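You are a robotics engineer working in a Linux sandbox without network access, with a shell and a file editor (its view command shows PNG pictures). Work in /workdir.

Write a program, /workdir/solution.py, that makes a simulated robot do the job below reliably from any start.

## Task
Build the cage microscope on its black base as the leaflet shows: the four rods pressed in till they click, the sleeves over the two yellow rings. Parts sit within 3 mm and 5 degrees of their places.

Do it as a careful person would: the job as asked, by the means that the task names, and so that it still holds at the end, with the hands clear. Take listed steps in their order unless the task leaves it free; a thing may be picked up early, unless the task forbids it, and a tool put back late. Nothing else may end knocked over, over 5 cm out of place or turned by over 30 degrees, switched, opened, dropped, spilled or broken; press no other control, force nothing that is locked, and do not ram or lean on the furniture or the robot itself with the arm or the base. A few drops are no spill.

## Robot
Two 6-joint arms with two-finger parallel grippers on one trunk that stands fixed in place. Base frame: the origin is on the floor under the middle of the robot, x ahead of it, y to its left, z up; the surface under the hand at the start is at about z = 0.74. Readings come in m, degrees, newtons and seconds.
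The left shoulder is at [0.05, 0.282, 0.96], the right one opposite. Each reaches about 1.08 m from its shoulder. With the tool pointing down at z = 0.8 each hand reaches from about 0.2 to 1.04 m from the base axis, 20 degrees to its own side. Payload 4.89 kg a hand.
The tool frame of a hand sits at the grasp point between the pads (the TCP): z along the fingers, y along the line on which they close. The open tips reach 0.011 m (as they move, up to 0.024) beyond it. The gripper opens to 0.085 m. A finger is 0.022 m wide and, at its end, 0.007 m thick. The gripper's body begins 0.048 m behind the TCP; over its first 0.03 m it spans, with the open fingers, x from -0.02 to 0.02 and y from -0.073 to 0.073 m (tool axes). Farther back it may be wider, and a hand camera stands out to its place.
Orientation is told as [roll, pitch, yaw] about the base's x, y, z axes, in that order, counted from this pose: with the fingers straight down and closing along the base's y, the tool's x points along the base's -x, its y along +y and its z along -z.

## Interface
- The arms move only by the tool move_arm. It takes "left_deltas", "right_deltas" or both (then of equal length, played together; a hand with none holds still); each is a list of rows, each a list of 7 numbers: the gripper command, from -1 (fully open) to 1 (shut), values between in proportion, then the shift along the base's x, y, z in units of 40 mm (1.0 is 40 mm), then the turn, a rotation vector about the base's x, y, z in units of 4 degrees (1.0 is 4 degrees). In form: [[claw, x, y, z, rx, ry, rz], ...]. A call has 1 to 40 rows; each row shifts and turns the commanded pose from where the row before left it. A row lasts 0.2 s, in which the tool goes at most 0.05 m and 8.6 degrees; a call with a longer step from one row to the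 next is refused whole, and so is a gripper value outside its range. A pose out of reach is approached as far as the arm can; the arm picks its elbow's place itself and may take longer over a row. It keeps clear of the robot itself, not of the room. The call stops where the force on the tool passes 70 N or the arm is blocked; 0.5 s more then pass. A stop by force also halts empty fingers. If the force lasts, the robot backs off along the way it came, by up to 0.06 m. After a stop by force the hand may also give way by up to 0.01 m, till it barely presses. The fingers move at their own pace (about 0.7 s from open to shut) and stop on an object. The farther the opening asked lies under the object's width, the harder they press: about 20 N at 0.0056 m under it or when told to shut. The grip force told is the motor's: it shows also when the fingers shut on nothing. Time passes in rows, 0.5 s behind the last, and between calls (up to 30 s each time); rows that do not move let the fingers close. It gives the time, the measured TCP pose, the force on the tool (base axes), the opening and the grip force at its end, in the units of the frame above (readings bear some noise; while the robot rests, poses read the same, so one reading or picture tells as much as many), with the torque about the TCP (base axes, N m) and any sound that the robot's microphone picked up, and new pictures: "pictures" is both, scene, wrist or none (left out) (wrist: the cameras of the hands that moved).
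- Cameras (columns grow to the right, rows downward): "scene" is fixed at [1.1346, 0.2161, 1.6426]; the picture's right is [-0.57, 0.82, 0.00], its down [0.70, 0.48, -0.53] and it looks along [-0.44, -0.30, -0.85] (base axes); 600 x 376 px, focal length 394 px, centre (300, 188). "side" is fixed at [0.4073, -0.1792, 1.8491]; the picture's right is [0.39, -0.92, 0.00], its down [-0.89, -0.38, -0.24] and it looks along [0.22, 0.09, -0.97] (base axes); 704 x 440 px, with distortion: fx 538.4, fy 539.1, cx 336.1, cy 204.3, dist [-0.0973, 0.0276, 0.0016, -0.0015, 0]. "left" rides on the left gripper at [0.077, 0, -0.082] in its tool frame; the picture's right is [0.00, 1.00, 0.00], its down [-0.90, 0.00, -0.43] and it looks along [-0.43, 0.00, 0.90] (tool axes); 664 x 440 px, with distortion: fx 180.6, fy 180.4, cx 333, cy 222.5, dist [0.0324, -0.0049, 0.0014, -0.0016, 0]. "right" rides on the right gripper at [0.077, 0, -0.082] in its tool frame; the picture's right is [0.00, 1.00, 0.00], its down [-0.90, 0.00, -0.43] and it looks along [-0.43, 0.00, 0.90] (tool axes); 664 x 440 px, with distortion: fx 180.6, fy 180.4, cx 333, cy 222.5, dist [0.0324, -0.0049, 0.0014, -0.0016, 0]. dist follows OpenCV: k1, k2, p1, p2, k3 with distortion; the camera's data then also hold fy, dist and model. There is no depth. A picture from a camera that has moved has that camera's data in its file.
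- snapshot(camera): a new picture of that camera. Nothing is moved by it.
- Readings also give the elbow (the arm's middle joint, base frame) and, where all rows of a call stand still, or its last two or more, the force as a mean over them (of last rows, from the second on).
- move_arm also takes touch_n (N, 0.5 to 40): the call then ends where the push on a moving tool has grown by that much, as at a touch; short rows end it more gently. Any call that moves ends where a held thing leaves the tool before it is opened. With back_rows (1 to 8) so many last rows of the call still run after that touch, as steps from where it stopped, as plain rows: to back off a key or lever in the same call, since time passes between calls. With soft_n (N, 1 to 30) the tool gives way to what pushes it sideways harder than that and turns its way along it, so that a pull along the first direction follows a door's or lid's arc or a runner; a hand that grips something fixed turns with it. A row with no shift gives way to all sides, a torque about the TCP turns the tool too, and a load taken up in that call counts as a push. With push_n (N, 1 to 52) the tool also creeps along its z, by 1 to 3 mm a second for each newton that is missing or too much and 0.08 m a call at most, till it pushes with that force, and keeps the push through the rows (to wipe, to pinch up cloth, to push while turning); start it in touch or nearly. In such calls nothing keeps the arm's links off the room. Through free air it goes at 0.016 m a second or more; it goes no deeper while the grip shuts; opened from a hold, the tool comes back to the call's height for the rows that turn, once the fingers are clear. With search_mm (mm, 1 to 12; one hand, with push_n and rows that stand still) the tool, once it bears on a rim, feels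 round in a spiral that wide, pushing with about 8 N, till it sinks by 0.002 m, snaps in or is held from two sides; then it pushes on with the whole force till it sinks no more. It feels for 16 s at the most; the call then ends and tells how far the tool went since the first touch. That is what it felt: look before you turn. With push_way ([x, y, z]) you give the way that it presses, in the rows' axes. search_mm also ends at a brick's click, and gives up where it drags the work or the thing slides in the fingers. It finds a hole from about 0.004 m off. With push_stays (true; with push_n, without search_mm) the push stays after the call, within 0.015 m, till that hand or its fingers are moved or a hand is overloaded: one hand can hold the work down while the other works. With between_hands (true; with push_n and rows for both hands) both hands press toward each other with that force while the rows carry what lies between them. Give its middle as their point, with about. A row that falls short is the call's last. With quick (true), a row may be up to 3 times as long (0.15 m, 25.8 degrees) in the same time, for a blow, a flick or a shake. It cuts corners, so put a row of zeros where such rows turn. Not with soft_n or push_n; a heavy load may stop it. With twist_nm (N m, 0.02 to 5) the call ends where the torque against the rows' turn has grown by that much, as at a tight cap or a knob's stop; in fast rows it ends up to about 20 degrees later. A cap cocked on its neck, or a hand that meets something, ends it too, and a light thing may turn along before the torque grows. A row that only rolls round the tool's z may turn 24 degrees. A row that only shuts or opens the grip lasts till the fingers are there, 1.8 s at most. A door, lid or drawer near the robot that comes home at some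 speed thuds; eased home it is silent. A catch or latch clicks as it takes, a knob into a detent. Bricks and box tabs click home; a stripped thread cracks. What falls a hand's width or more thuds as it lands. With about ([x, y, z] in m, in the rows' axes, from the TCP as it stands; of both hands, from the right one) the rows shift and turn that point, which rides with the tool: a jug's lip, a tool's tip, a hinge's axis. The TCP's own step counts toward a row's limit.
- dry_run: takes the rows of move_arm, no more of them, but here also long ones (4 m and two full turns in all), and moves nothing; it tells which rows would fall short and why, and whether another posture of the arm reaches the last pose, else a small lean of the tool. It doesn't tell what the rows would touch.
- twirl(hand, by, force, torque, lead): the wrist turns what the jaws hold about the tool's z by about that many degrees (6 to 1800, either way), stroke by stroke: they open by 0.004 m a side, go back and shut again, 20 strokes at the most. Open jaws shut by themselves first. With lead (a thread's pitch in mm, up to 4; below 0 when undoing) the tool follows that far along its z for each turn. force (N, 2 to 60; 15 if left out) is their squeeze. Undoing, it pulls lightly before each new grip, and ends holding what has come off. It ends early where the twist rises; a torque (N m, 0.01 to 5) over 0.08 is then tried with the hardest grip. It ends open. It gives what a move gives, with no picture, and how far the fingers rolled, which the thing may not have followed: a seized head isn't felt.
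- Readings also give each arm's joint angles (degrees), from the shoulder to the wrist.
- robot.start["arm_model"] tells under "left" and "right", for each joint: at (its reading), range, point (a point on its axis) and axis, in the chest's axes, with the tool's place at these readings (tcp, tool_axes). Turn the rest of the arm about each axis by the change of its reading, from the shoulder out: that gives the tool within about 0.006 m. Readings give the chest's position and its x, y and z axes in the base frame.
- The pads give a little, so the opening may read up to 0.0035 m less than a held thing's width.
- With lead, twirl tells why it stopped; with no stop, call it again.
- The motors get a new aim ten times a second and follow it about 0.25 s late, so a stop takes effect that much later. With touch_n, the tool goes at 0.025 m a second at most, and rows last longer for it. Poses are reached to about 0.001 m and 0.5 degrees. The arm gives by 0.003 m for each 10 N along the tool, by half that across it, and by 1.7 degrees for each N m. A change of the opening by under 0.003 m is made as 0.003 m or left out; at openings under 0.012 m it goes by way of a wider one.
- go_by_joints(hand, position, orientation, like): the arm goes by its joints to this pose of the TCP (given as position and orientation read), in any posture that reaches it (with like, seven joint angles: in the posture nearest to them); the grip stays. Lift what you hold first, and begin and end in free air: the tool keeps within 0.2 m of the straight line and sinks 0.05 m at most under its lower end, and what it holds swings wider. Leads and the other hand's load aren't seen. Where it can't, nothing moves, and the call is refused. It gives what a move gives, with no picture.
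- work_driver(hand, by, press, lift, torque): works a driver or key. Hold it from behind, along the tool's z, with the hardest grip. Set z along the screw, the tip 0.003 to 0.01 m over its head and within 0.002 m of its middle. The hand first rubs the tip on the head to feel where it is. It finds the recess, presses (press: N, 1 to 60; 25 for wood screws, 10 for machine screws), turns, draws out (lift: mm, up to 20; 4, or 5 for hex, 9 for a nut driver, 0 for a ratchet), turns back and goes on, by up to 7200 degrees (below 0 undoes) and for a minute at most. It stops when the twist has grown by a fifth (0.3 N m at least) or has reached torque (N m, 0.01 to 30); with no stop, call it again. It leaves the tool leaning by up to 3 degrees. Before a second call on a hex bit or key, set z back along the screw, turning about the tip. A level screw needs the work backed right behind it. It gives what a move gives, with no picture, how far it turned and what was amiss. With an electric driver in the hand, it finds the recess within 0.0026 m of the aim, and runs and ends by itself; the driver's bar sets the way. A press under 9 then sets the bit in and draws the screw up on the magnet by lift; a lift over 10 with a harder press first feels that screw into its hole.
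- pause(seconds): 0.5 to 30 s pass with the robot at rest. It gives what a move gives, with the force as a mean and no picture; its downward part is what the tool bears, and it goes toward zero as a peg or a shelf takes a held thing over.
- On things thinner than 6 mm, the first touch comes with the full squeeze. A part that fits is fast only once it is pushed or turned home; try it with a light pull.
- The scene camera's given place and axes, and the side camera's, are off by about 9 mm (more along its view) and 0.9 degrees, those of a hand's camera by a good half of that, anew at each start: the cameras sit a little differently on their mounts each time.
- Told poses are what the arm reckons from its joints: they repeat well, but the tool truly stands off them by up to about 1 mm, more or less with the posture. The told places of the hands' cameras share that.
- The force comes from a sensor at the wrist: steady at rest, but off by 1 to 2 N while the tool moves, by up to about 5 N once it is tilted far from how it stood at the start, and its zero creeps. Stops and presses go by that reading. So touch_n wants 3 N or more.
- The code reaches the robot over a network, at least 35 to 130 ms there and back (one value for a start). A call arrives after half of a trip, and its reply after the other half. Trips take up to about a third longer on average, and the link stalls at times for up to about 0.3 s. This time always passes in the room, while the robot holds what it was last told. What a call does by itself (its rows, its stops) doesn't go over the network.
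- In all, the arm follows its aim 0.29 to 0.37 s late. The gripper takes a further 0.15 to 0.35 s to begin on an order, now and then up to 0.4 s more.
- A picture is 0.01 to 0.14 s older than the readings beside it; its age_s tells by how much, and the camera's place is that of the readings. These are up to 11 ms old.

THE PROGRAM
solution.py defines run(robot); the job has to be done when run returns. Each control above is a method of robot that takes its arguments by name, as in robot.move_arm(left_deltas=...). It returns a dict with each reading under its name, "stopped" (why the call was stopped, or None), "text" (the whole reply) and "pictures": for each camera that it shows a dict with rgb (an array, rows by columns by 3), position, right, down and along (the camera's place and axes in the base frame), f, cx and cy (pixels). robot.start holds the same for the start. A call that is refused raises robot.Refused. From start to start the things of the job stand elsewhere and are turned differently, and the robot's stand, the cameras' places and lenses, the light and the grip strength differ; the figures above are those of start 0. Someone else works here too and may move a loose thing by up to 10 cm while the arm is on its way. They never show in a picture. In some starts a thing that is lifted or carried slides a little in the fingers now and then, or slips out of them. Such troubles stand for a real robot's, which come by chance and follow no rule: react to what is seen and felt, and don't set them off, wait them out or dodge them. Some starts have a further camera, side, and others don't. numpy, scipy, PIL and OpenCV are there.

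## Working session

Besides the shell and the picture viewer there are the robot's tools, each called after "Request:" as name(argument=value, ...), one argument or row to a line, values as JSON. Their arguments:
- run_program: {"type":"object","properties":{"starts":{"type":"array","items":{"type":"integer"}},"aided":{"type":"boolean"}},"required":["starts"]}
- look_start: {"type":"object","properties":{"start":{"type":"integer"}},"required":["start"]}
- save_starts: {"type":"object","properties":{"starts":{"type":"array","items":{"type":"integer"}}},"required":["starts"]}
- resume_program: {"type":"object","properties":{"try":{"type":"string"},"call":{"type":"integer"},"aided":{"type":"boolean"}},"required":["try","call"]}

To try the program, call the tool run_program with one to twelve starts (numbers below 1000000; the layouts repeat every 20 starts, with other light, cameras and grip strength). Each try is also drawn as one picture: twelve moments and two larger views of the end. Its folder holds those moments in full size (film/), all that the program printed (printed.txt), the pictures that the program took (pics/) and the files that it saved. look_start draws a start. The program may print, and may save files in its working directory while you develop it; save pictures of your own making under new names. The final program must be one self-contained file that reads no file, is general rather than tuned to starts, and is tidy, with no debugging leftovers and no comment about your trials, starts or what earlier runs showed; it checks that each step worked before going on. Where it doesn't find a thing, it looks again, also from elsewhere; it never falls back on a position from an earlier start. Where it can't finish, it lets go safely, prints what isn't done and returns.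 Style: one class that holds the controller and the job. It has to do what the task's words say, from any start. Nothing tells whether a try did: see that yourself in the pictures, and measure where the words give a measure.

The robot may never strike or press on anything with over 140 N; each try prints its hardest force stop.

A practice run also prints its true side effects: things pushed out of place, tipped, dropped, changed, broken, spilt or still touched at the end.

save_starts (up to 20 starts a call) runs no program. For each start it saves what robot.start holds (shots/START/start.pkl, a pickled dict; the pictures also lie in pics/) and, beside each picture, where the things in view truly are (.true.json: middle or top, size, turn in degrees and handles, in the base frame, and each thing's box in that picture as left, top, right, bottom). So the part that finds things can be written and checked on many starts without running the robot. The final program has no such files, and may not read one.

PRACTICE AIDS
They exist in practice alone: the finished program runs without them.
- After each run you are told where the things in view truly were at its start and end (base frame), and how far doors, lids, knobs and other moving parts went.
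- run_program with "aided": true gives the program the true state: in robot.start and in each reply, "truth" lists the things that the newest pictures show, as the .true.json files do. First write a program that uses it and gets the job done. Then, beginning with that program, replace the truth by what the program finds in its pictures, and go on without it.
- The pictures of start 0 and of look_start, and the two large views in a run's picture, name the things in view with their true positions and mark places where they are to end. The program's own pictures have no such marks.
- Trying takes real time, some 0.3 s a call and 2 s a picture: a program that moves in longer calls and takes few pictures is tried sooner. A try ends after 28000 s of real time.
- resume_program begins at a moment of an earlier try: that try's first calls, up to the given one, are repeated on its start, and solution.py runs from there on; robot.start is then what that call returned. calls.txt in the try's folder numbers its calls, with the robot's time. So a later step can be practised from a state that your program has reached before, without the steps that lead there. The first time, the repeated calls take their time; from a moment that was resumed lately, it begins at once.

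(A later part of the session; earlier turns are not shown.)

```bash
cd /workdir && cat dev/job.py
```

```text
# ---------------------------------------------------------------- the robot and its job

class MicroscopeBuilder:
    """Drives the two arms and builds the microscope. A step that goes wrong raises RuntimeError and is tried again."""

    def __init__(self, robot):
        self.robot, self.state = robot, robot.start
        self.shoulder = {hand: (np.add(self.state['arm_model'][hand]['point'][0], self.state['chest position'])) * 1e3
                         for hand in PARKED}
        self.aim = {hand: np.zeros(5) for hand in PARKED}
        self.gap = {hand: 85 for hand in PARKED}
        self.mount = {hand: np.zeros(6) for hand in PARKED}
        self.base = {hand: np.array([680, -80, DECK, 0]) for hand in PARKED}
        self.trim, self.things, self.held = {}, [], None
        self.todo = list(STEPS)
        self.hand = 'right'
        for hand in PARKED:
            self.adopt_pose(hand)

    # ------------------------------------------------------------ readings and plain moves

    def tool(self, hand=None):
        hand = hand or self.hand
        turn = Rotation.from_euler('xyz', self.state[hand + '_orientation'], degrees=True).as_matrix()
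        return np.array(self.state[hand + '_position']) * 1e3, turn * [-1, 1, -1]

    def force(self):
        return np.array(self.state.get(self.hand + '_mean force', self.state[self.hand + '_ft_force']))

    def opening(self):
        return self.state[self.hand + '_finger_gap'] * 1e3

    def here(self, z=None):
        pose = self.aim[self.hand].copy()
        pose[2] = pose[2] if z is None else z
        return pose

    def adopt_pose(self, hand):
        """Takes the measured pose as the aim."""
        position, axes = self.tool(hand)
        yaw = np.degrees(np.arctan2(-axes[0, 1], axes[1, 1]))
        ahead = spin(yaw).T @ axes[:, 2]
        pitch = np.degrees(np.arctan2(-ahead[0], -ahead[2]))
        self.aim[hand] = np.r_[position, yaw, pitch]
        self.trim[hand] = np.r_[0, 0, 0, turn_between(axes, tool_axes(yaw, pitch))]

    def play(self, rows, **options):
        claw = 1 - 2 * self.gap[self.hand] / 85
        rows = [[claw, *map(float, row / [40, 40, 40, 4, 4, 4])] for row in rows]
        self.state = self.robot.move_arm(**{self.hand + '_deltas': rows}, pictures='none', **options)
        why = self.state['stopped']
        if why and 'as much as was asked' in why:
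            return True
        if why or 'out of reach' in self.state['text'] or 'would meet' in self.state['text']:
            self.adopt_pose(self.hand)
            raise RuntimeError(why or 'the arm fell short of its aim')
        return False

    def move(self, *path, step=30, rest=1, touch=None):
        """Goes through the poses in rows of step mm at most. With touch (N), stops at a touch and returns True."""
        hand, rows = self.hand, []
        for start, goal in zip((self.here(), *path), path):
            count = int(max(1, np.ceil(np.linalg.norm((goal - start)[:3]) / step - 1e-6),
                            np.ceil(np.linalg.norm((goal - start)[3:]) / 7.5)))
            poses = np.linspace(start, goal, count + 1)
            rows += [np.r_[(b - a)[:3], turn_between(tool_axes(*a[3:]), tool_axes(*b[3:]))]
                     for a, b in zip(poses, poses[1:])]
        rows[0], self.trim[hand] = rows[0] + self.trim[hand], np.zeros(6)
        rows += [np.zeros(6)] * (0 if touch else rest)
        self.aim[hand] = np.array(goal, float)
        for first in range(0, len(rows), 40):
            if self.play(rows[first:first + 40], **({'touch_n': touch} if touch else {})):
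                way = (goal - start)[:3] / np.linalg.norm((goal - start)[:3])
                self.aim[hand][:3] += way * ((self.tool()[0] - goal[:3]) @ way)
                return True
        if np.linalg.norm(self.force()) < 1.8:
            position, axes = self.tool()
            error = np.r_[goal[:3] - position, turn_between(axes, tool_axes(*goal[3:]))]
            scatter = np.repeat([0.5, 0.25], 3)
            self.trim[hand] = error - 0.7 * np.clip(error, -scatter, scatter)
        return False

    def rise(self, by, **options):
        return self.move(self.here() + [0, 0, by, 0, 0], **options)

    def grip(self, gap):
        """Sets the opening; 0 shuts the fingers on what is between them."""
        gap = round(min(gap, 85))
        if gap != self.gap[self.hand]:
            self.gap[self.hand] = gap
            self.play([np.zeros(6)] * 2)

    def look(self):
        picture = self.robot.snapshot(camera=self.hand)['pictures'][self.hand]
        return make_view(picture, self.mount[self.hand], self.tool(), self.opening(), self.base[self.hand])

    # ------------------------------------------------------------ the room, and ways through it

    def beyond_reach(self, hand, pose):
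        """How much too far from the shoulder a pose is."""
        wrist = pose[:3] - 242 * tool_axes(*pose[3:])[:, 2] - self.shoulder[hand]
        reach = np.sqrt(max(813 ** 2 - wrist[2] ** 2, 0)) + 100 - 1.2 * abs(pose[4])
        return np.linalg.norm(wrist[:2]) - np.hypot(reach, 134)

    def within_reach(self, pose):
        outward = pose[:2] - self.shoulder[self.hand][:2]
        excess = max(self.beyond_reach(self.hand, pose), 0)
        return np.r_[pose[:2] - outward / np.linalg.norm(outward) * excess, pose[2:]]

    def height_map(self, margin, without=None):
        """A function that tells how high the known things stand at points, all grown sideways by the margin."""
        base = self.base['right']
        corner, cell = base[:2] - [500, 800], 2.0
        x, y, _ = np.moveaxis(level_grid((-500, -800), (500, 800), cell, 0), -1, 0)
        heights = TABLE + np.clip(1.5 * (x - BAY[1, 0]), 0, 270)
        heights[(x > BAY[1, 0] + 40) & (y > 100)] = TABLE + 270
        heights[y < BAY[0, 1]] = np.where(x > 55, TABLE + 140, TABLE + 14)[y < BAY[0, 1]]
        for item in self.things:
            for piece in item.kind.shape if item is not without else []:
                points = points_of(item, corners_of(piece))
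                cover = np.zeros(heights.shape, np.uint8)
                cv2.fillConvexPoly(cover, cv2.convexHull(((points[:, :2] - corner) / cell)[:, ::-1].round().astype(np.int32)), 1)
                heights = np.maximum(heights, cover * points[:, 2].max())
        size = 2 * int(margin / cell) + 1
        heights = cv2.dilate(heights, cv2.getStructuringElement(cv2.MORPH_ELLIPSE, (size, size)))

        def height_at(points):
            index = np.clip(((points[..., :2] - corner) / cell).round().astype(int), 0, np.array(heights.shape) - 1)
            return heights[index[..., 0], index[..., 1]]
        return height_at

    @staticmethod
    def depth(points, pose, height_at, floor=TABLE):
        """How far points of the tool frame would stick into things at this pose; below 0 they are clear."""
        points = pose[:3] + points @ tool_axes(*pose[3:]).T
        return (np.maximum(height_at(points), floor) - points[:, 2]).max()

    def travel(self, goal):
        """Goes to the goal, or as near above it as is clear, no higher than the things on the way ask."""
        start, goal = self.here(), np.array(goal, float)
        points = hand_points(round(self.opening()))
        if self.held:
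            points = np.vstack([points, self.held.foot + self.held.body])
        height_at = self.height_map(10)
        path = np.linspace(start, goal, int(max(apart(start, goal) / 22, np.abs(goal - start)[3:].max() / 6)) + 2)
        needed = np.array([pose[2] + self.depth(points, pose, height_at, LOOSE_TOP) + 12 for pose in path])
        z = np.maximum(path[:, 2], np.maximum(needed, np.maximum(np.r_[needed[1:], 0], np.r_[0, needed[:-1]])))
        path[:, 2] = np.minimum(np.maximum.accumulate(z), np.maximum.accumulate(z[::-1])[::-1])
        path = [self.within_reach(pose) for pose in [*path, np.r_[goal[:2], max(goal[2], needed[-1]), goal[3:]]]]
        if path[0][2] > start[2] + 8:
            self.move(path[0], step=20)
        self.move(*path[1:])

    def use(self, hand):
        """Makes this the working hand, with the other one out of its way."""
        for other, place in PARKED.items():
            if other != hand and np.abs(self.aim[other] - place).max() > 5:
                self.hand = other
                self.travel(place)
        self.hand = hand

    def look_from(self, xy, z, yaw=0):
        """A view with the camera at this place, or as near as the arm gets."""
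        self.travel(np.r_[np.r_[xy, z] - tool_axes(yaw) @ [77, 0, -82], yaw, 0])
        return self.look()

    # ------------------------------------------------------------ finding things

    def locate_base(self):
        self.use('right')
        for x, y in ((600, -70), (520, -70), (600, -220), (600, 80)):
            self.move(self.here(1000), np.array([x, y, 1000, 0, -15]))
            base, match = find_base(self.look())
            if match > 0.6:
                self.base = {hand: base for hand in PARKED}
                self.things = [thing('base', base - [0, 0, DECK - TABLE, 0], loose=False)]
                return
        raise RuntimeError('the base is nowhere to be seen')

    def survey(self, hand):
        """Views from above of this hand's half of the bay."""
        self.use(hand)
        self.grip(85)
        side = 1 if hand == 'left' else -1
        return [self.look_from(self.base[hand][:2] + [x, side * y], 1012)
                for x, y in ((-130, 120), (-130, 360), (0, 360), (0, 120))]

    def calibrate_hand(self, hand):
        """Learns from the rings how the camera sits and where this arm has the base. Returns its survey."""
        views = self.survey(hand)
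        close, middle = [], self.base[hand][:2]
        self.move(self.within_reach(np.r_[middle, self.here()[2], 0, 0]))
        for turn in (0, 20, -20):
            for back, z, yaw in ((0, 820, -90), (0, 820, 0), (0, 820, 90), (-77, 850, 90), (-77, 850, 0), (-77, 850, -90)):
                self.travel(np.r_[middle - back * spin(yaw + turn)[:2, 0], z, yaw + turn, 0])
                close.append(self.look())
            mount, base, misfit = calibrate(close + views, self.base[hand])
            if misfit < 0.4:
                self.mount[hand], self.base[hand] = mount, base
                self.move(self.within_reach(self.here(930)))
                return [mounted(view, mount) for view in views]
        raise RuntimeError(f'the {hand} camera does not make out the yellow rings')

    def lacking(self, name):
        wanted = 1 if name in ('rack', 'stand') else sum(step.name == name for step in self.todo)
        return wanted - sum(item.name == name and item.loose for item in self.things)

    def take_stock(self, views, middle=None, radius=0):
        """Finds the loose things anew: all over the bay, or within the radius of a point."""
        low, high = BAY + self.base['right'][:2]
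        if middle is not None:
            low, high = np.maximum(low, middle[:2] - radius), np.minimum(high, middle[:2] + radius)
        names = [name for name in KINDS if name not in ('base', 'rod')]
        self.things = [item for item in self.things if not item.loose or item.name in ('rod', 'rack', 'stand')
                       or (item.pose[:2] < low).any() or (item.pose[:2] > high).any()]
        for group, rests, least in ((names[:2], ['upright'], 0.5), (names[2:], ['upright'], 0.7),
                                    (names[2:], ['upright', 'lying'], 0.3)):
            height_at = self.height_map(2)
            found = [item for name in group if self.lacking(name) > 0
                     for item in sightings(views, name, rests, low, high, lambda grid: height_at(grid) <= TABLE)]
            for item in sorted(found, key=lambda item: -item.score):
                if item.score > least and self.lacking(item.name) > 0 and self.height_map(2)(item.pose) <= TABLE:
                    self.things.append(item)
                    if item.name == 'rack':
                        self.things += [thing('rod', np.r_[spot_on(item.pose, hole), RACK_FLOOR, 0]) for hole in RACK_HOLES]

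    def look_round(self, point):
        """Looks from three sides at the table round a point and finds what is there."""
        self.grip(85)
        views = [self.look_from(point[:2] + offset, 985) for offset in ((-70, -70), (-70, 70), (30, 0))]
        self.take_stock(views, point, 150)

    def find(self, name):
        """A loose thing of this kind: an upright one near the base for choice."""
        for again in (True, True, False):
            items = [item for item in self.things if item.name == name and item.loose]
            if items:
                return min(items, key=lambda item: apart(item.pose, self.base['right']) + 900 * (item.rest != 'upright'))
            if again:
                self.take_stock(self.survey('left') + self.survey('right'))
        raise RuntimeError(f'no {name} is to be seen')

    def discard(self, item):
        self.things = [other for other in self.things if other is not item]

    # ------------------------------------------------------------ taking things

    def foot(self):
        position, axes = self.tool()
        return position + axes @ self.held.foot

    def pose_with_foot_at(self, xy, z, yaw, pitch=0):
        standing_so = np.abs(self.here()[3:] - [yaw, pitch]).max() < 0.01
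        axes = self.tool()[1] if standing_so else tool_axes(yaw, pitch)
        return np.r_[np.r_[xy, z] - axes @ self.held.foot, yaw, pitch]

    def entry(self, hand, step):
        """The tool's pose with a step's part just over the place where it enters."""
        sought = KINDS[step.name]
        yaw = self.base[hand][3] + 45 * np.sign(step.place[0] * step.place[1])
        z = step.rim + 35 + sought.height - sought.bite + tip_reach(sought.width)
        return np.r_[spot_on(self.base[hand], step.place), z, yaw, 0]

    @staticmethod
    def grasp(item, yaw, pitch):
        """The tool's pose for taking a thing by its top, the pads' corners clear of the table."""
        width, height, bite = item.kind.width, item.kind.height, item.kind.bite
        behind_top = min(bite, 16) - 4 if item.rest == 'lying' else bite - 8
        middle, along = points_of(item, (0, 0, height - behind_top))[0], tool_axes(yaw, pitch)[:, 2]
        lowest = middle[2] + 8 * along[2] - 11 * np.linalg.norm(along[:2])
        middle[2] += max(TABLE + 1.5 - lowest, 0)
        return np.r_[middle - (tip_reach(width) - 8) * along, yaw, pitch]

    def plan_grasp(self, item, step, hands):
        """The hand, yaw and pitch that take a thing with most room, and if may be can bring it to its place."""
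        points = hand_points(round(item.kind.width + 11))
        maps = [(self.height_map(2, item), 30), (self.height_map(8, item), 3)]
        period = 180 if item.rest == 'lying' else item.kind.period
        yaws = [yaw for yaw in (item.pose[3] % period + period * np.arange(-3, 3) if period else range(-120, 121, 15))
                if abs(yaw) <= 125]

        def cost(choice):
< truncated lines 285-295 >
...its in them."""
        position, axes = self.tool()
        foot, top = points_of(item, [(0, 0, 0), (0, 0, item.kind.height)])
        body = points_of(item, np.vstack([corners_of(piece) for piece in item.kind.shape] + [np.zeros(3)]))
        self.grip(0)
        if abs(self.opening() - item.kind.width) > 1.5:
            raise RuntimeError(f'the fingers missed the {item.name}')
        self.discard(item)
        self.held = Record(item=item, foot=(foot - position) @ axes * [1, 0, 1], body=(body - foot) @ axes,
                           up=(top - foot) @ axes / item.kind.height)

    def check_hold(self):
        if abs(self.opening() - self.held.item.kind.width) > 2:
            raise RuntimeError(f'the {self.held.item.name} has left the fingers')

    def pick(self, item, step, hands):
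        """Takes a thing from the table, going by close views of it."""
        hand, yaw, pitch = self.plan_grasp(item, step, hands)
        self.use(hand)
        self.grip(item.kind.width + 11)
        self.travel(self.grasp(item, yaw, pitch) + [0, 0, 35, 0, 0])
        views = [self.look()]
        seen = fit(views, item, colour_score, (7, 7, 0, 8 * has_heading(item)), 3)
        if seen.score < 0.4 * item.score or apart(seen.pose, item.pose) > 5:
            raise RuntimeError(f'the {item.name} is not where it was')
        seen = fit_finely(views, seen)
        yaw += seen.pose[3] - item.pose[3]
        item.pose = seen.pose
        pose = self.grasp(item, yaw, pitch)
        self.move(np.r_[pose[:2], pose[2] + 25, pose[3:]], step=15)
        if self.move(pose, step=5, touch=5):
            raise RuntimeError(f'something is in the way to the {item.name}')
        self.close_on(item)
        self.rise(20, step=10)
        self.check_hold()

    def pick_rod(self, rod, hand):
        """Draws a rod from the rack, the tool leaning as the rod does."""
        self.use(hand)
        self.grip(24)
        views = []
        for yaw in (70, 0):
            self.travel(np.r_[rod.pose[:2], ROD_TOP + 36, yaw, 0])
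            views.append(self.look())
        rack = self.find('rack')
        rack.pose = fit_finely(views, fit(views, rack, colour_score, (5, 5, 0, 2), 2)).pose
        hole = min((spot_on(rack.pose, place) for place in RACK_HOLES), key=lambda xy: apart(xy, rod.pose))
        top = fit(views, thing('rod', np.r_[hole, RACK_FLOOR, 0]), edge_score, (6, 6, 0, 0), 4, 15)
        lean = (top.pose[0] - hole[0]) / (ROD_TOP - RACK_TOP + 10)
        rod.pose[:2] = hole - [20 * lean, 0]
        pitch = np.degrees(np.arctan(lean))
        reach = rod.kind.height - rod.kind.bite + tip_reach(rod.kind.width)
        pose = np.r_[rod.pose[:3] - reach * tool_axes(0, pitch)[:, 2], 0, pitch]
        self.move(np.r_[pose[:2], self.here()[2], pose[3:]])
        if self.move(pose, step=5, touch=5):
            raise RuntimeError('something is in the way to the rod')
        foot = (rod.pose[:3] - self.tool()[0]) @ self.tool()[1] * [1, 0, 1]
        self.close_on(rod)
        self.held.foot = foot
        self.rise(45, step=10)
        self.check_hold()

    # ------------------------------------------------------------ setting things down

    def release(self, pose, rest='upright', loose=True):
        """Lets go of the held thing, which then stands at this pose."""
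        item = thing(self.held.item.name, pose, rest, loose, self.held.item.score)
        self.held = None
        self.things.append(item)
        self.grip(item.kind.width + (8 if item.name == 'rod' else 5))
        return item

    def lower_to(self, z, press=5):
        """Lowers the held thing till its foot is at this height or meets something. True at a touch."""
        if self.foot()[2] - z > 14 and self.rise(z + 10 - self.foot()[2], step=3, touch=press + 3):
            return True
        return self.rise(z - self.foot()[2], step=1, touch=press)

    def free_spots(self):
        """Spots on the table that both hands reach, the roomiest and nearest first."""
        grid = level_grid(*(self.base['right'][:2] + [(-180, -260), (100, 260)]), 10, TABLE)
        room = cv2.distanceTransform((self.height_map(4)(grid) <= TABLE).astype(np.uint8), cv2.DIST_L2, 5) * 10
        worth = np.minimum(room, 75) - apart(grid, self.here()) / 30
        return [spot for spot in grid.reshape(-1, 3)[np.argsort(-worth.ravel())][:400]
                if all(self.beyond_reach(hand, np.r_[spot[:2], 900, 0, 0]) < -20 for hand in PARKED)]

    def roomiest(self, poses_for):
        """The free spot and yaw at which the hand is clear in all of the poses that poses_for(spot, yaw) gives."""
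        points, height_at = hand_points(round(self.held.item.kind.width + 5)), self.height_map(6)
        best = None
        for spot, yaw in product(self.free_spots()[::4], (0, 30, -30, 60, -60, 90, -90, 120, -120)):
            cost = max(max(self.depth(points, pose, height_at) - 1, self.beyond_reach(self.hand, pose) + 30)
                       for pose in poses_for(spot, yaw))
            if best is None or cost < best[0]:
                best = cost, spot, yaw
            if cost <= 0:
                break
        return best[1:]

    def set_down(self):
        """Stands the held thing on a free spot of the table."""
        up = self.held.up
        pitch = np.degrees(np.arctan2(-up[0], -up[2]))
        spot, yaw = self.roomiest(lambda spot, yaw: [self.pose_with_foot_at(spot[:2], TABLE, yaw, pitch)])
        self.travel(self.pose_with_foot_at(spot[:2], TABLE + 30, yaw, pitch))
        self.check_hold()
        self.lower_to(TABLE - 3)
        self.release(np.r_[self.foot()[:2], TABLE, yaw])
        self.rise(40, step=15)

    def stand_up(self):
        """Lays the lying thing that is held on a free spot, takes it again aslant and turns it upright."""
        item, (yaw, pitch) = self.held.item, self.here()[3:]
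        ahead = np.cos(np.radians(item.pose[3] - yaw)) > 0
        slant = 55 if ahead else -35
        upright = slant + (item.kind.droop - 90) * (1 if ahead else -1)

        def laid(spot, yaw):
            return thing(item.name, np.r_[spot, yaw + 180 * (not ahead)], 'lying')

        def poses_for(spot, yaw):
            standing = thing(item.name, np.r_[spot, 0])
            return [self.grasp(laid(spot, yaw), yaw, p) for p in (pitch, slant)] + [self.grasp(standing, yaw, upright)]

        spot, yaw = self.roomiest(poses_for)
        lying = laid(spot, yaw)
        flat = self.grasp(lying, yaw, pitch)
        self.travel(flat + [0, 0, 30, 0, 0])
        self.check_hold()
        self.move(flat + [0, 0, 12, 0, 0], step=10)
        self.move(flat - [0, 0, 1, 0, 0], step=1.5, touch=4)
        lying = self.release(lying.pose, 'lying')
        self.move(*(self.grasp(lying, yaw, p) + [0, 0, 2, 0, 0] for p in np.linspace(pitch, slant, 10)))
        self.move(self.grasp(lying, yaw, slant))
        self.close_on(lying)
        self.rise(70, step=10)
        pivot = self.here()[:3] + 15 * tool_axes(yaw, slant)[:, 2]
        self.move(*(np.r_[pivot - 15 * tool_axes(yaw, p)[:, 2], yaw, p] for p in np.linspace(slant, upright, 14)))
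        self.check_hold()
        self.move(self.pose_with_foot_at(spot[:2], TABLE + 15, yaw, upright), step=10)
        self.lower_to(TABLE - 4, press=3)
        self.release(np.r_[self.foot()[:2], TABLE, 0])
        self.rise(LOOSE_TOP + 20 - TABLE, step=10)

    # ------------------------------------------------------------ fitting things together

    def feel(self, xy, rim):
        """Gets the held thing's foot into its fit at xy: comes down on the rim, then hops to the likeliest spot left."""
        yaw = self.here()[3]
        self.move(self.pose_with_foot_at(xy, rim + 7, yaw), step=12)
        self.move(self.pose_with_foot_at(xy, rim + 3, yaw))
        if not self.rise(-7, step=1, touch=4):
            return
        top = self.foot()[2]
        offsets = level_grid((-4, -4), (4.01, 4.01), 0.1, 0)
        odds = (1 + (((offsets @ spin(yaw))[..., :2] / (0.9, 0.5)) ** 2).sum(-1) / 3) ** -2.5
        for hop in range(24):
            odds *= 1 - 0.9 * np.exp(-(apart(offsets, self.foot()[:2] - xy) / 0.55) ** 4)
            best = offsets.reshape(-1, 3)[cv2.GaussianBlur(odds, (0, 0), 3.5).argmax(), :2]
            over = self.pose_with_foot_at(xy + best, top + 1.5, yaw)
            detour = over + [2 * (-1) ** hop, 2 * (-1) ** (hop // 2), 0, 0, 0]
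            self.move(*[self.here(over[2])] * 2, detour, over, over, *(over - [0, 0, down, 0, 0] for down in (1, 2, 3, 4)), rest=2)
            self.check_hold()
            if self.foot()[2] < top - 0.7:
                self.rise(-3, step=1, rest=2)
                if self.foot()[2] < top - 3:
                    return
        raise RuntimeError(f'the {self.held.item.name} does not go in')

    def enter_rod(self, hole, middle, face, yaw):
        """Puts the held rod into a hole. A touch on the face beside the hole tells how far it stands out of the fingers."""
        beside = hole + 14 * (hole - middle[:2]) / apart(hole, middle)
        self.travel(self.pose_with_foot_at(beside, face + 35, yaw))
        self.check_hold()
        self.move(self.pose_with_foot_at(beside, face + 35, yaw), step=15)
        if not self.rise(-41, step=2, touch=4):
            raise RuntimeError('the rod does not reach down to its hole')
        self.held.foot[2] += self.foot()[2] - face
        self.rise(7)
        self.feel(hole, face)

    def return_rod(self):
        """Puts the held rod into the rack's empty hole that is nearest to the right arm."""
        rack = self.find('rack')
        holes = [spot_on(rack.pose, place) for place in RACK_HOLES]
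        hole = min((xy for xy in holes if all(apart(xy, item.pose) > 10 for item in self.things if item.name == 'rod')),
                   key=lambda xy: apart(xy, self.shoulder['right']))
        self.enter_rod(hole, rack.pose, RACK_TOP, 0)
        self.lower_to(RACK_FLOOR - 2)
        self.release(np.r_[hole, RACK_FLOOR, 0])
        self.move(self.here(ROD_TOP + 36), step=15)

    def fit_rod(self, step):
        rods = [item for item in self.things if item.name == 'rod' and item.loose]
        if not rods:
            raise RuntimeError('no rod is left in the rack')
        rod = min(rods, key=lambda item: apart(item.pose, self.shoulder['right']))
        over_rod = np.r_[rod.pose[:2], ROD_TOP + 36, 0, 0]
        if self.beyond_reach('left', self.entry('left', step)) < -10:
            self.pick_rod(rod, 'left')
        else:
            if self.beyond_reach('right', over_rod) > 0:
                self.pick_rod(rod, 'left')
                self.return_rod()
                rod = self.things[-1]
            self.pick_rod(rod, 'right')
        entry = self.entry(self.hand, step)
        self.enter_rod(entry[:2], self.base[self.hand], DECK, entry[3])
        self.lower_to(step.seat - 2, press=6)
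        for _ in range(20):
            if 'snap' in self.heard() or self.force()[2] > 55:
                break
            self.rise(-3, step=1, rest=2)
        clicked = 'snap' in self.heard()
        self.rise(max(self.force()[2], 0) / 2)
        self.release(np.r_[entry[:2], step.seat, 0], loose=False)
        self.move(self.here(ROD_TOP + 40), step=15)
        if not clicked:
            print('A rod is in its hole, but was not heard to click.')

    def heard(self):
        return ' '.join(line for line in self.state['text'].splitlines() if line.startswith('heard'))

    def fetch(self, step):
        """Gets the step's part upright into an upright hand that reaches its place."""
        hands = list(PARKED)
        for _ in range(4):
            item = self.find(step.name)
            self.sought = item.pose
            self.pick(item, step, hands)
            if item.rest == 'lying':
                self.stand_up()
            elif self.here()[4] != 0 or self.beyond_reach(self.hand, self.entry(self.hand, step)) > 0:
                self.set_down()
            else:
                return
        raise RuntimeError(f'no hand gets the {step.name} to its place')

    def measure_slide(self):
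        """Looks at the held thing and corrects how far down it sits in the fingers."""
        item = thing(self.held.item.name, np.r_[self.foot(), self.here()[3]])
        views = [self.look()]
        seen = fit(views, fit(views, item, colour_score, (0, 0, 14, 0), 2, 15), edge_score, (0, 0, 2, 0), 3)
        slide = item.pose[2] - seen.pose[2]
        if slide > 1.5:
            self.held.foot[2] += slide

    def fit_part(self, step):
        self.fetch(step)
        entry = self.entry(self.hand, step)
        xy, yaw = entry[:2], entry[3]
        self.travel(self.pose_with_foot_at(xy, step.rim + 20, yaw))
        self.check_hold()
        self.measure_slide()
        lowest = step.seat - 2
        if any(item.name == 'rod' and not item.loose for item in self.things):
            lowest = max(lowest, ROD_TOP - PALM + 1.5 - self.held.foot[2])
        if lowest < step.rim - 4:
            self.feel(xy, step.rim)
        else:
            for above in (8, 4):
                self.move(self.pose_with_foot_at(xy, lowest + above, yaw), step=10)
        self.lower_to(lowest)
        self.check_hold()
        if self.foot()[2] > max(lowest, step.seat) + 3:
            raise RuntimeError(f'the {step.name} sticks above its seat')
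        item = self.release(np.r_[xy, step.seat, self.base[self.hand][3]], loose=False)
        self.rise(45, step=15)
        self.check_seated(item)

    def check_seated(self, item):
        views = [self.look()]

    # ------------------------------------------------------------ the job

    def recover(self):
        """Frees the hand after a setback, and looks again at the table where it happened."""
        where = self.tool()[0]
        self.rise(30, step=10)
        if self.held and abs(self.opening() - self.held.item.kind.width) < 2:
            if self.held.item.name == 'rod':
                self.return_rod()
            else:
                self.set_down()
        else:
            self.held = None
            self.look_round(where)

    def build(self):
        self.locate_base()
        self.take_stock(self.calibrate_hand('right') + self.calibrate_hand('left'))
        while self.todo:
            step = self.todo[0]
            for attempt in range(5):
                try:
                    (self.fit_rod if step.name == 'rod' else self.fit_part)(step)
                    break
                except RuntimeError as setback:
                    print(f'Setback: {setback}.')
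                    self.recover()
            else:
                raise RuntimeError(f'the {step.name} could not be fitted')
            self.todo.pop(0)

    def run(self):
        try:
            self.build()
            print('The microscope is built.')
        except (RuntimeError, self.robot.Refused) as trouble:
            print(f'Stopped: {trouble}. Not done:', ', '.join(step.name for step in self.todo))
        self.use(None)


def run(robot):
    MicroscopeBuilder(robot).run()
```

```bash
cd /workdir && sed -n 212,268p dev/vis.py
```

```text
def sleeve(height, side, face):
    shape = [prism(14, 0, height - 0.6, side, face), mark(6.5, 0), mark(6.5, height - 0.6)]
    return kind(14, height, 15, shape, two_ended=True)


KINDS = {
    'base': kind(110, 20, 0, [prism(rectangle(110, 110), 0, 20), prism(rectangle(24, 152), 0, 6)]),
    'rack': block(175, 30, 35.7, 'wood'),
    'stand': block(158, 40, 18, 'wood'),
    'rod': kind(6, 134, 65, [prism(6, 0.8, 133.2), mark(4.4, 0), mark(4.4, 134)], two_ended=True),
    'lamp': kind(24, 26, 9, [prism(24, 0, 26, 'brass'), mark(17.4, 26, 'white'), mark(5.2, 26)]),
    'diffuser': kind(30.5, 11, 9, [prism(30.5, 0, 10.2, None, 'white'), mark(24.8, 0)]),
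    'short sleeve': sleeve(25, 'black', 'slate'),
    'long sleeve': sleeve(35, 'brass', 'brass'),
    'green plate': plate('green'),
    'red plate': plate('red'),
    'blue plate': plate('blue'),
    'cell': kind(26.7, 15, 4.5, [prism(26.7, 6, 15, 'purple'), prism(20, 0, 6, 'purple'), mark(16.2, 15, 'white')],
                 tilts=(0, 61, 90, 180)),
    'objective': kind(26.3, 33, 11, [prism(26.3, 20, 33, 'steel', 'grey'), prism(20, 0, 20, 'steel'),
                                     mark(17.6, 33, 'slate'), mark(10, 33)], tilts=(0, 79, 180)),
    'draw tube': kind(29.7, 54, 22, [prism(29.7, 14, 53.3, 'black', 'slate'), prism(20, 0, 14, 'black'),
                                     mark(23.2, 53.3)]),
    'eyepiece': kind(28.3, 40, 19, [prism(28.3, 18, 40, 'grey'), prism(23, 0, 18, 'steel'),
                                    mark(21.8, 40, 'slate'), mark(14.8, 40)]),
    'cover': kind(35.3, 12, 10, [prism(35.3, 0, 11.1, 'orange'), mark(29, 0)]),
}
PARTS = list(dict.fromkeys(step.name for step in STEPS))


def thing(name, pose, score=1.0):
    """A loose thing that has not yet had a close look."""
    return Record(name=name, kind=KINDS[name], pose=np.array(pose, float), score=score, loose=True, sure=False)


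def resting(name, xy, floor, yaw=0, tilt=0):
    lowest = (KINDS[name].corners @ spin(0, 0, tilt)[2]).min() if tilt else -KINDS[name].height / 2
    return thing(name, pose_at(xy, floor - lowest, yaw, 0, tilt))


def axis_of(item):
    return spin(*item.pose[3:])[:, 2]


def stands(item):
    return not item.pose[4:].any()


def has_heading(item):
    return item.pose[5] % 180 != 0 or item.kind.period > 0


# ---------------------------------------------------------------- pictures

def project(view, points):
```

```bash
cd /workdir && sed -n 276,300p dev/job.py; echo ------; cat dev/tail.py; echo ------; cat dev/x_drop.py; echo ------; cat lg.py; echo -----; cat u1.py u2.py u3.py; cat ds.py t9.py; ls runs
```

```text
    def plan_grasp(self, item, step, hands):
        """The hand, yaw and pitch that take a thing with most room, and if may be can bring it to its place."""
        points = hand_points(round(item.kind.width + 11))
        maps = [(self.height_map(2, item), 30), (self.height_map(8, item), 3)]
        period = 180 if item.rest == 'lying' else item.kind.period
        yaws = [yaw for yaw in (item.pose[3] % period + period * np.arange(-3, 3) if period else range(-120, 121, 15))
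                if abs(yaw) <= 125]

        def cost(choice):
            hand, yaw, pitch = choice
            pose = self.grasp(item, yaw, pitch)
            beyond = max(self.beyond_reach(hand, pose + [0, 0, 35, 0, 0]), 0)
            crowding = sum(weight * np.clip(self.depth(points, pose, height_at), 0, 30) for height_at, weight in maps)
            across = max((self.base[hand][1] - pose[1]) * (1 if hand == 'left' else -1), 0)
            handed_on = self.beyond_reach(hand, self.entry(hand, step)) > 0
            return 300 * beyond + crowding + 100 * handed_on + 8 * abs(pitch) + abs(yaw) / 10 + across / 10 + 5 * (hand != self.hand)
        return min(product(hands, yaws, (0, -20, 20)), key=cost)

    def close_on(self, item):
        """Shuts the fingers on a thing and notes how it sits in them."""
        position, axes = self.tool()
        foot, top = points_of(item, [(0, 0, 0), (0, 0, item.kind.height)])
        body = points_of(item, np.vstack([corners_of(piece) for piece in item.kind.shape] + [np.zeros(3)]))
        self.grip(0)
        if abs(self.opening() - item.kind.width) > 1.5:
------


# DEBUG
import pickle, time, traceback
np.set_printoptions(precision=1, suppress=True, linewidth=200)
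cv2.setNumThreads(1)
DBG = open('dbg.txt', 'w')
_print = print
def print(*a, **k):
    _print(*a, **k)
    if 'file' not in k: _print(*a, file=DBG, flush=True)
class Debug(MicroscopeBuilder):
    def __init__(self, robot):
        self.log = []; self.n = 0; self.tag = []
        super().__init__(robot)
    def say(self, *a):
        print(f"[{self.n} t{self.state['time_s']:.0f} {(self.hand or '-')[0]}]", *a, flush=True, file=DBG)
    def play(self, rows, **o):
        self.n += 1
        try: return super().play(rows, **o)
        finally:
            h = self.heard()
            if h: self.say(h)
    def look(self):
        self.n += 1
        r = self.robot.snapshot(camera=self.hand); pic = r['pictures'][self.hand]
        self.truth = r.get('truth')
        self.log.append(dict(n=self.n, pic={k: (cv2.imencode('.png', v)[1] if k == 'rgb' else v) for k, v in pic.items()}, hand=self.hand, mount=self.mount[self.hand], tool=self.tool(), gap=self.opening(), base=self.base[self.hand], truth=self.truth, tag=list(self.tag), step=20 - len(self.todo),
                             held=self.held and (self.held.item.name, self.held.foot.copy()), things=[(t.name, t.pose.copy(), t.rest, t.loose, t.score) for t in self.things]))
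        return make_view(pic, self.mount[self.hand], self.tool(), self.opening(), self.base[self.hand])
def wrap(name, after=None):
    f = getattr(MicroscopeBuilder, name)
    def g(self, *a, **k):
        tag = self.tag; tag.append(name)
        try:
            n = self.n; r = f(self, *a, **k)
            if after: after(self, n, r, *a)
            return r
        finally: tag.pop()
    setattr(Debug, name, g)
wrap('calibrate_hand', lambda s, n, r, h: s.say('cal', s.mount[h], s.base[h]))
wrap('take_stock', lambda s, n, r, *a: s.say('stock', {k: s.lacking(k) for k in KINDS if k != 'base' and s.lacking(k)}, [(t.name, t.rest[0], t.pose[[0, 1, 3]].round().tolist(), round(float(t.score), 2)) for t in s.things if t.loose and (t.score < 0.5 or t.rest != 'upright')]))
wrap('pick', lambda s, n, r, *a: s.say('picked', s.held.item.name, s.held.item.pose, s.here()[3:], s.held.foot, round(s.opening(), 1)))
wrap('pick_rod', lambda s, n, r, *a: s.say('picked rod', s.held.item.pose, s.here()[3:], s.held.foot))
wrap('feel', lambda s, n, r, xy, rim: s.say('  in after', s.n - n - 3, s.foot()[:2] - xy, s.held.foot))
wrap('lower_to', lambda s, n, r, z: s.say('  down', r, round(s.foot()[2] - z, 1), s.force()))
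wrap('measure_slide'); wrap('check_seated'); wrap('look_round'); wrap('survey')
for name in ('set_down', 'stand_up', 'return_rod', 'recover'): wrap(name, lambda s, n, r, name=name: s.say('did', name, s.tool()[0]))
def run(robot):
    x = Debug(robot); t = time.process_time()
    try: x.run()
    except Exception: traceback.print_exc(file=__import__('sys').stdout)
    print('cpu', round(time.process_time() - t))
    pickle.dump(x.log, open('log.pkl', 'wb'))
------

class Dropper(Debug):
    def build(self):
        rng = np.random.default_rng(int(abs(self.state['left_position'][0]) * 1e5))
        self.locate_base()
        self.take_stock(self.calibrate_hand('right') + self.calibrate_hand('left'))
        pre = {615: 0, 665: 0, 715: 9, 765: 4}[int(round((self.base['right'][0] - 15) / 50) * 50 + 15)]
        TN = {'lamp':'lamp puck','diffuser':'opal diffuser','short sleeve':'short cage sleeve','long sleeve':'long cage sleeve','green plate':'green cage plate','red plate':'red cage plate','blue plate':'blue cage plate','cell':'specimen cell','objective':'cage objective','draw tube':'draw tube','eyepiece':'cage eyepiece','cover':'eyepiece cover'}
        for k in range(pre):
            step = self.todo[0]
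            for attempt in range(3):
                try: (self.fit_rod if step.name == 'rod' else self.fit_part)(step); break
                except RuntimeError as e: print(e); self.recover()
            self.todo.pop(0)
        for step in list(self.todo):
            try:
                items = [t for t in self.things if t.name == step.name and t.loose and t.rest == 'upright']
                if not items: continue
                item = items[0]
                if step.name == 'rod': self.pick_rod(item, 'left')
                else: self.pick(item, step, list(PARKED))
                B = self.base[self.hand]
                if rng.random() < 0.35: xy = B[:2] + rng.uniform(-40, 40, 2) - [15, 0]; pitch = rng.choice([0, 0, 40]) 
                else: xy = B[:2] + [rng.uniform(-90, 40), rng.uniform(70, 220) * (1 if self.hand == 'left' else -1)]; pitch = rng.choice([40, 55, 65])
                if step.name == 'rod': pitch = rng.choice([0, 10])
                self.travel(self.pose_with_foot_at(xy, TABLE + 70, 0, pitch))
                before = self.robot.snapshot(camera=self.hand)['truth']; at = self.foot()
                self.held = None; self.grip(85); self.robot.pause(seconds=2)
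                self.tag = ['drop', step.name]
                self.move(self.here(max(self.here()[2], 930)))
                for offset in ((-70, -70), (-70, 70), (30, 0)): self.look_from(at[:2] + offset, 985)
                p = at
                if step.name != 'rod':
                    now = [t for t in self.truth if t['name'] == TN[step.name]]
                    old = [t['centre'] for t in before if t['name'] == TN[step.name]]
                    now = sorted(now, key=lambda t: -min([np.linalg.norm(np.subtract(t['centre'], o)) for o in old] or [0]))
                    if not now: print('lost', step.name); continue
                    p = np.array(now[0]['centre']) * 1e3
                    print('dropped', step.name, 'from', at.round(), 'pitch', pitch, 'to', (p - [*at[:2], 0]).round(), 'tilt', now[0]['tilt'])
                    if p[2] < 700: continue
                self.tag = ['close', step.name, p]
                for yaw in (-80, 0, 80):
                    self.travel(np.r_[p[:2], p[2] + 60, yaw, 0]); self.look()
                self.tag = []
            except (RuntimeError, self.robot.Refused) as e:
                print(step.name, e); self.held = None; self.grip(85); self.move(self.here(950)); self.move(np.r_[self.here()[:3], 0, 0])
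        self.todo = []
Debug = Dropper
------
import pickle,glob,numpy as np,cv2,sys
sys.path.insert(0,'/workdir/dev')
np.set_printoptions(precision=1,suppress=True,linewidth=200)
import vis
from mont import mont
NAME={'lamp puck':'lamp','opal diffuser':'diffuser','short cage sleeve':'short sleeve','long cage sleeve':'long sleeve','green cage plate':'green plate','red cage plate':'red plate','blue cage plate':'blue plate','specimen cell':'cell','cage objective':'objective','draw tube':'draw tube','cage eyepiece':'eyepiece','eyepiece cover':'cover'}
def load(run): return pickle.load(open(glob.glob(f'/workdir/runs/{run}*/log.pkl')[0],'rb'))
def rgb(e): return cv2.imdecode(e['pic']['rgb'],1)
def view(e): return vis.make_view({**e['pic'],'rgb':rgb(e)},e['mount'],e['tool'],e['gap'],e['base'])
def things(e):
    out=[]
    for name,pose,rest,loose,score in e['things']:
        t=vis.thing(name,pose) if len(pose)==6 else vis.resting(name,pose,pose[2],pose[3],0 if rest=='upright' else 90)
        t.loose=loose; t.score=score; t.sure=rest is True; out.append(t)
    return out
def bgr(e,label=True):
    im=rgb(e)[::-1,::-1,::-1].copy()
    if label: cv2.putText(im,f"{e['n']} {e['hand'][0]} {str(e['tag'][-1:])[:20]}",(4,16),0,0.5,(0,0,255),1)
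    return im
def overlay(v,item,half=40,S=4,dots=True,at=None,text=''):
    m=vis.project(v,item.pose[:3] if at is None else np.array(at,float)).astype(int)-half; m=np.clip(m,-590,900)
    im=np.pad(v.rgb-6,((600,900),(600,900),(0,0)))[m[1]+600:m[1]+600+2*half,m[0]+600:m[0]+600+2*half,::-1]
    im=cv2.resize((255*(im/255)**.8).astype(np.uint8),None,fx=S,fy=S,interpolation=cv2.INTER_CUBIC)
    if dots and item:
        c=vis.contour(v,item); px=vis.project(v,vis.placed(c.points,item.pose))
        for p,w,k in zip(px,c.coloured,c.crisp):
            if w or k: cv2.circle(im,tuple(int(q) for q in((p-m+.5)*S-.5).round()),1,(0,0,255) if w else (255,255,0),-1)
    im=im[::-1,::-1].copy(); cv2.putText(im,text,(2,12),0,0.4,(255,0,255),1); return im
def crop(e,p,half=50,S=4): return overlay(view(e),None,half,S,at=p,text=str(e['n']))
def show(L,ns,cols=2,scale=1): mont([bgr(e) for e in L if e['n'] in ns],'/workdir/v/a.png',cols,scale)
if __name__=='__main__':
    L=load(sys.argv[1]); a,b=int(sys.argv[2]),int(sys.argv[3]); ns=[e['n'] for e in L if a<=e['n']<=b]; print(ns); show(L,ns,2,float(sys.argv[4]) if len(sys.argv)>4 else 1)
-----
from lg import *
import time
ims=[]
for run,ns in (('022_start21',[186,188,190]),('022_start34',[187,189,191]),('022_start37',[171,173,175]),('020_start27',[174,176,178])):
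    L=load(run); es=[e for e in L if e['n'] in ns]; V=[view(e) for e in es]; B=es[0]['base']
    T=things(es[0]); V=[vis.masked(v,[vis.placed(t.kind.corners,t.pose) for t in T if t.name=='rod']) for v in V]
    ground=vis.level_grid(*(vis.BAY+B[:2]),2.5,740)
    t=time.time(); F=sorted(vis.fallen_rods(V,ground),key=lambda t:-t.score); print(run,len(F),round(time.time()-t,1))
    K=[]
    for f in F:
        if all(np.linalg.norm(np.cross(f.pose[:3]-k.pose[:3],vis.axis_of(k)))>6 for k in K): K.append(f)
    im=bgr(es[1]); 
    for k in K[:6]:
        print('  ',k.pose,round(k.score,2))
        p=[663,439]-vis.project(V[1],k.pose[:3]+np.outer([-67,67],vis.axis_of(k)))
        for q in p: cv2.circle(im,tuple(int(x) for x in q.round()),3,(0,0,255),1)
        cv2.putText(im,f'{k.score:.2f}',tuple(int(x) for x in p.mean(0)),0,.4,(255,0,255),1)
    ims.append(im[100:])
mont(ims,'v/a.png',2,1.1)
from lg import *
for run in ('020_start20','020_start27','020_start37','019_start21','020_start28','020_start34','020_start26'):
    L=load(run); E=[e for e in L if e['tag'][-1:]==['survey'] and e['n']<48 and e['hand']=='left']; e1=[e for e in L if e['n']>48][0]
    V=[view({**e,'mount':[x for x in L if x['n']>48 and x['hand']=='left'][0]['mount']}) for e in E]
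    T=things(e1); rack=[t for t in T if t.name=='rack'][0]
    def sc(V): 
        out=[]
        for h in vis.RACK_HOLES:
            r=vis.resting('rod',vis.spot_on(rack.pose,h),vis.RACK_FLOOR); near=vis.nearest_views(V,r.pose)
            out.append(vis.fit(near,r,vis.ridge_score,(3,3,0),rounds=2).score if near else -9)
        return np.round(out,2).tolist()
    print(run,sc(V),'pick',[sc([view(e) for e in es]) for es in (lambda p:[p[0:2],p[4:6]])([e for e in L if e['tag']==['pick_rod']])], 'later',sc([view(e) for e in L if e['tag'][-1:] in(['survey'],['look_round']) and e['n']>170][:4]))
from lg import *
np.set_printoptions(precision=2)
R={('022_start21',(186,188,190)):[(783.8,-69.9,743,1.1,0,90),(693,-185.5,763,1.7,0,90),(739.9,75.2,748.6,31.9,0,96.7),(763.5,-244.6,743,63,0,90),(628.2,118.2,739.9,-177.6,1.4,87.8),(798.6,-259.8,743.5,-91.4,0,88.3)],
('022_start34',(187,189,191)):[(582.2,166.1,743.1,7.4,0,90),(736.4,9.3,759.3,1.6,1.3,103.2),(737.7,94,743,-19.5,0,90),(731.9,105.6,748.6,-4.8,0.2,95.1),(629.3,266.1,740.9,179.6,0,90)],
('022_start37',(171,173,175)):[(695.7,-69.4,759.5,17,0.3,76.3),(856.6,130,743,172.6,0,90),(908.1,-64.9,745.1,-90.4,5.3,88.8)]}
for (run,ns),ps in R.items():
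    L=load(run); V=[view(e) for e in L if e['n'] in ns]
    for p in ps:
        ax=vis.placed(vis.lattice([0],[0],np.linspace(-60,60,20))[0,0],np.array(p,float)); o=[]
        for v in V:
            px=vis.project(v,ax)[None]; k=vis.sample(v.clear,px)[0]>.9
            o.append(np.median(vis.sample(v.tint,px)[0][k],0) if k.sum()>4 else None)
        print(run[-2:],p[:3],*o)
import pickle,glob,numpy as np,cv2
import sys; sys.path.insert(0,'/workdir/dev')
np.set_printoptions(precision=2,suppress=True,linewidth=200)
import vis
def starts(): return sorted(int(f.split('start')[1].split('/')[0]) for f in glob.glob('/workdir/runs/01[78]_start*/data.pkl'))
def data(s): return pickle.load(open(glob.glob(f'/workdir/runs/01[78]_start{s}/data.pkl')[0],'rb'))
def views(S,tags=None):
    cals=pickle.load(open('/workdir/cals.pkl','rb')); out=[]
    for s in data(S)['shots']:
        if tags and s['tag'] not in tags: continue
        m,B=cals[S,s['hand']]; v=vis.make_view(s['pic'],m,s['tool'],s['gap'],B)
        v.truth=s['truth']; v.tag=s['tag']; v.hand=s['hand']; v.base=B; v.tool=s['tool']; out.append(v)
    return out
NAME={'lamp puck':'lamp','opal diffuser':'diffuser','short cage sleeve':'short sleeve','long cage sleeve':'long sleeve','green cage plate':'green plate','red cage plate':'red plate','blue cage plate':'blue plate','specimen cell':'cell','cage objective':'objective','draw tube':'draw tube','cage eyepiece':'eyepiece','eyepiece cover':'cover'}
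def overlay(v,item,half=40,S=4,dots=True):
    c=vis.contour(v,item,item.pose); px=vis.project(v,vis.placed(c.points,item.pose))[0]; m=px.mean(0).astype(int)-half
    im=np.pad(v.rgb-6,((400,400),(400,400),(0,0)))[m[1]+400:m[1]+400+2*half,m[0]+400:m[0]+400+2*half,::-1]
    im=cv2.resize((255*(im/255)**.8).astype(np.uint8),None,fx=S,fy=S,interpolation=cv2.INTER_CUBIC)
    for p,w,k in zip(px,c.coloured,c.crisp):
        if dots and (w or k): cv2.circle(im,tuple(((p-m+.5)*S-.5).round().astype(int)),1,(0,0,255) if w else (255,255,0),-1)
    return im[::-1,::-1].copy()
from ds import *
import main,time
from main import *
cv2.setNumThreads(1)
def fake(S):
  st=pickle.load(open(f'shots/{S%20}/start.pkl','rb')); return MicroscopeBuilder(Record(start=st))
def one(S):
  V=views(S,('survey',)); B=V[0].base; x=fake(S); x.base={h:B for h in PARKED}; x.things=[thing('base',B-[0,0,20,0],loose=False)]
  t=time.time(); x.take_stock(V); t=time.time()-t
  T={(NAME[t['name']],tuple(t['centre'])):t for v in V for t in v.truth}; bad=[]
  for (n,c),tt in T.items():
    if not any(i.name==n and apart(i.pose,np.array(c)*1e3)<4 and (i.rest=='lying')==(tt['tilt']>30) for i in x.things): bad.append((n,c))
  t2=time.time(); plans=[]
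  for step in STEPS:
    if step.name=='rod':
      r=[i for i in x.things if i.name=='rod' and i.loose][0]; x.discard(r); x.things.append(thing('rod',np.r_[spot_on(B,step.place),step.seat,0],loose=False)); plans.append('L' if x.beyond_reach('left',x.entry('left',step))<-10 else 'R'); continue
    c=[i for i in x.things if i.name==step.name and i.loose]
    if not c: continue
    i=x.find(step.name); h,yaw,p=x.plan_grasp(i,step,list(PARKED)); g=x.grasp(i,yaw,p); d=x.depth(hand_points(round(i.kind.width+11)),g,x.height_map(2,i))
    plans.append(h[0]+('!%d'%d if d>0 else '')+('p%d'%p if p else '')+('>' if x.beyond_reach(h,x.entry(h,step))>0 else ''))
    x.discard(i); x.things.append(thing(step.name,np.r_[spot_on(B,step.place),step.seat,0],loose=False))
  return S,round(t),bad,' '.join(plans),round(time.time()-t2)
if __name__=='__main__':
  from multiprocessing import Pool
  for r in Pool(2).map(one,starts()): print(*r)
002_start0
003_start0
004_start13
005_start13
006_start13
007_start13
008_start13
009_start13
010_start13
011_start13
012_start13
013_start13
014_start13
015_start13
016_start13
017_start20
017_start21
018_start22
018_start23
018_start24
018_start25
018_start26
018_start27
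018_start28
018_start29
018_start30
018_start31
018_start32
018_start34
019_start21
020_start20
020_start26
020_start27
020_start28
020_start34
020_start37
021_start20
022_start21
022_start28
022_start34
022_start37
```

```bash
cd /workdir && sed -n 266,282p dev/vis.py; cat runs/020_start20/dbg.txt | head -80; cat mont.py; ls runs/020_start20 runs/020_start20/film
```

```text
# ---------------------------------------------------------------- pictures

def project(view, points):
    local = (points - view.origin) @ view.axes.T
    x, y = np.moveaxis(np.clip(local[..., :2] / np.maximum(local[..., 2:], 1.0), -2.2, 2.2), -1, 0)
    k1, k2, p1, p2, k3 = view.dist[:5]
    r2 = x * x + y * y
    radial = 1 + r2 * (k1 + r2 * (k2 + r2 * k3))
    bent = np.stack([x * radial + 2 * p1 * x * y + p2 * (r2 + 2 * x * x),
                     y * radial + 2 * p2 * x * y + p1 * (r2 + 2 * y * y)], -1)
    return bent * view.focal + view.centre


def sample(image, pixels):
    return cv2.remap(image, np.asarray(pixels, np.float32), None, cv2.INTER_LINEAR)


[25 t47 r] cal [-1.9  3.4 -2.5 -0.3  0.2 -0. ] [ 764.7 -120.5  760.    -0.1]
[48 t94 l] cal [ 1.2 -5.3  1.3 -0.4 -0.5 -0.2] [ 764.6 -120.7  760.    -0. ]
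[48 t94 l] stock {} [('draw tube', 'l', [714.0, -479.0, 265.0], 0.95)]
[56 t144 r] picked lamp [ 803.8 -368.4  740.     0. ] [0. 0.] [ 0.3  0.  41.7] 23.9
[62 t153 r]   in after 0 [0.2 0.1] [ 0.3  0.  41.7]
[63 t157 r]   down False 1.4 [-1.3 -0.4  2.9]
[74 t179 l] picked diffuser [730.6  -4.2 740.    0. ] [0. 0.] [ 0.5 -0.  25.8] 30.4
[82 t192 l]   in after 2 [-0.7 -0. ] [ 0.5 -0.  25.8]
[83 t194 l]   down False 2.6 [-0.8  0.5  3.9]
[96 t225 r] picked rod [682.  179.6 746.    0. ] [0. 1.] [ 0.4  0.  93.6]
[106 t245 r]   in after 2 [-0.4  0.6] [ 0.4  0.  93.8]
[107 t248 r]   down False 2.3 [-1.   0.2  4.1]
[109 t252 r] heard: snap
[122 t279 l] picked rod [726.6 179.4 746.    0. ] [0.  1.1] [ 0.1 -0.  93.1]
[130 t295 l]   in after 0 [-0.1 -0.8] [ 0.1 -0.  93.1]
[131 t298 l]   down False 2.0 [-0.7  0.9  3.3]
[133 t302 l] heard: snap
[145 t324 l] picked rod [771.8 179.4 746.    0. ] [0.  0.9] [ 0.1  0.  93.6]
[153 t340 l]   in after 0 [-0.9 -1. ] [ 0.1  0.  93.8]
[154 t344 l]   down False 1.9 [-0.6  1.2  3.6]
[156 t347 l] heard: snap
[168 t370 l] picked rod [817.  179.5 746.    0. ] [0. 1.] [-0.1  0.  92.9]
Setback: the rod does not go in.
Stopped: the rod does not go in. Not done: rod, short sleeve, short sleeve, green plate, cell, short sleeve, short sleeve, red plate, objective, long sleeve, long sleeve, blue plate, draw tube, eyepiece, cover
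cpu 46
import sys,cv2,numpy as np,glob
def mont(files,out,cols=2,scale=1.5,crop=None,rot=False,label=True):
    ims=[]
    for f in files:
        i=cv2.imread(f) if isinstance(f,str) else f
        if crop: i=i[crop[1]:crop[3],crop[0]:crop[2]]
        if rot: i=i[::-1,::-1]
        i=cv2.resize(i,None,fx=scale,fy=scale,interpolation=cv2.INTER_CUBIC)
        if label and isinstance(f,str): cv2.putText(i,f.split('/')[-1][:-4],(4,16),0,0.55,(0,0,255),2)
        ims.append(i)
    h=max(i.shape[0] for i in ims);w=max(i.shape[1] for i in ims)
    ims=[np.pad(i,((0,h-i.shape[0]),(0,w-i.shape[1]),(0,0))) for i in ims]
    while len(ims)%cols: ims.append(ims[0]*0)
    cv2.imwrite(out,np.vstack([np.hstack(ims[r:r+cols]) for r in range(0,len(ims),cols)]))
runs/020_start20:
calls.txt
dbg.txt
film
film.png
log.pkl
pics
printed.txt
solution.py

runs/020_start20/film:
00_0s.png
01_26s.png
02_47s.png
03_77s.png
04_131s.png
05_167s.png
06_197s.png
07_250s.png
08_300s.png
09_374s.png
10_442s.png
11_543s.png
```

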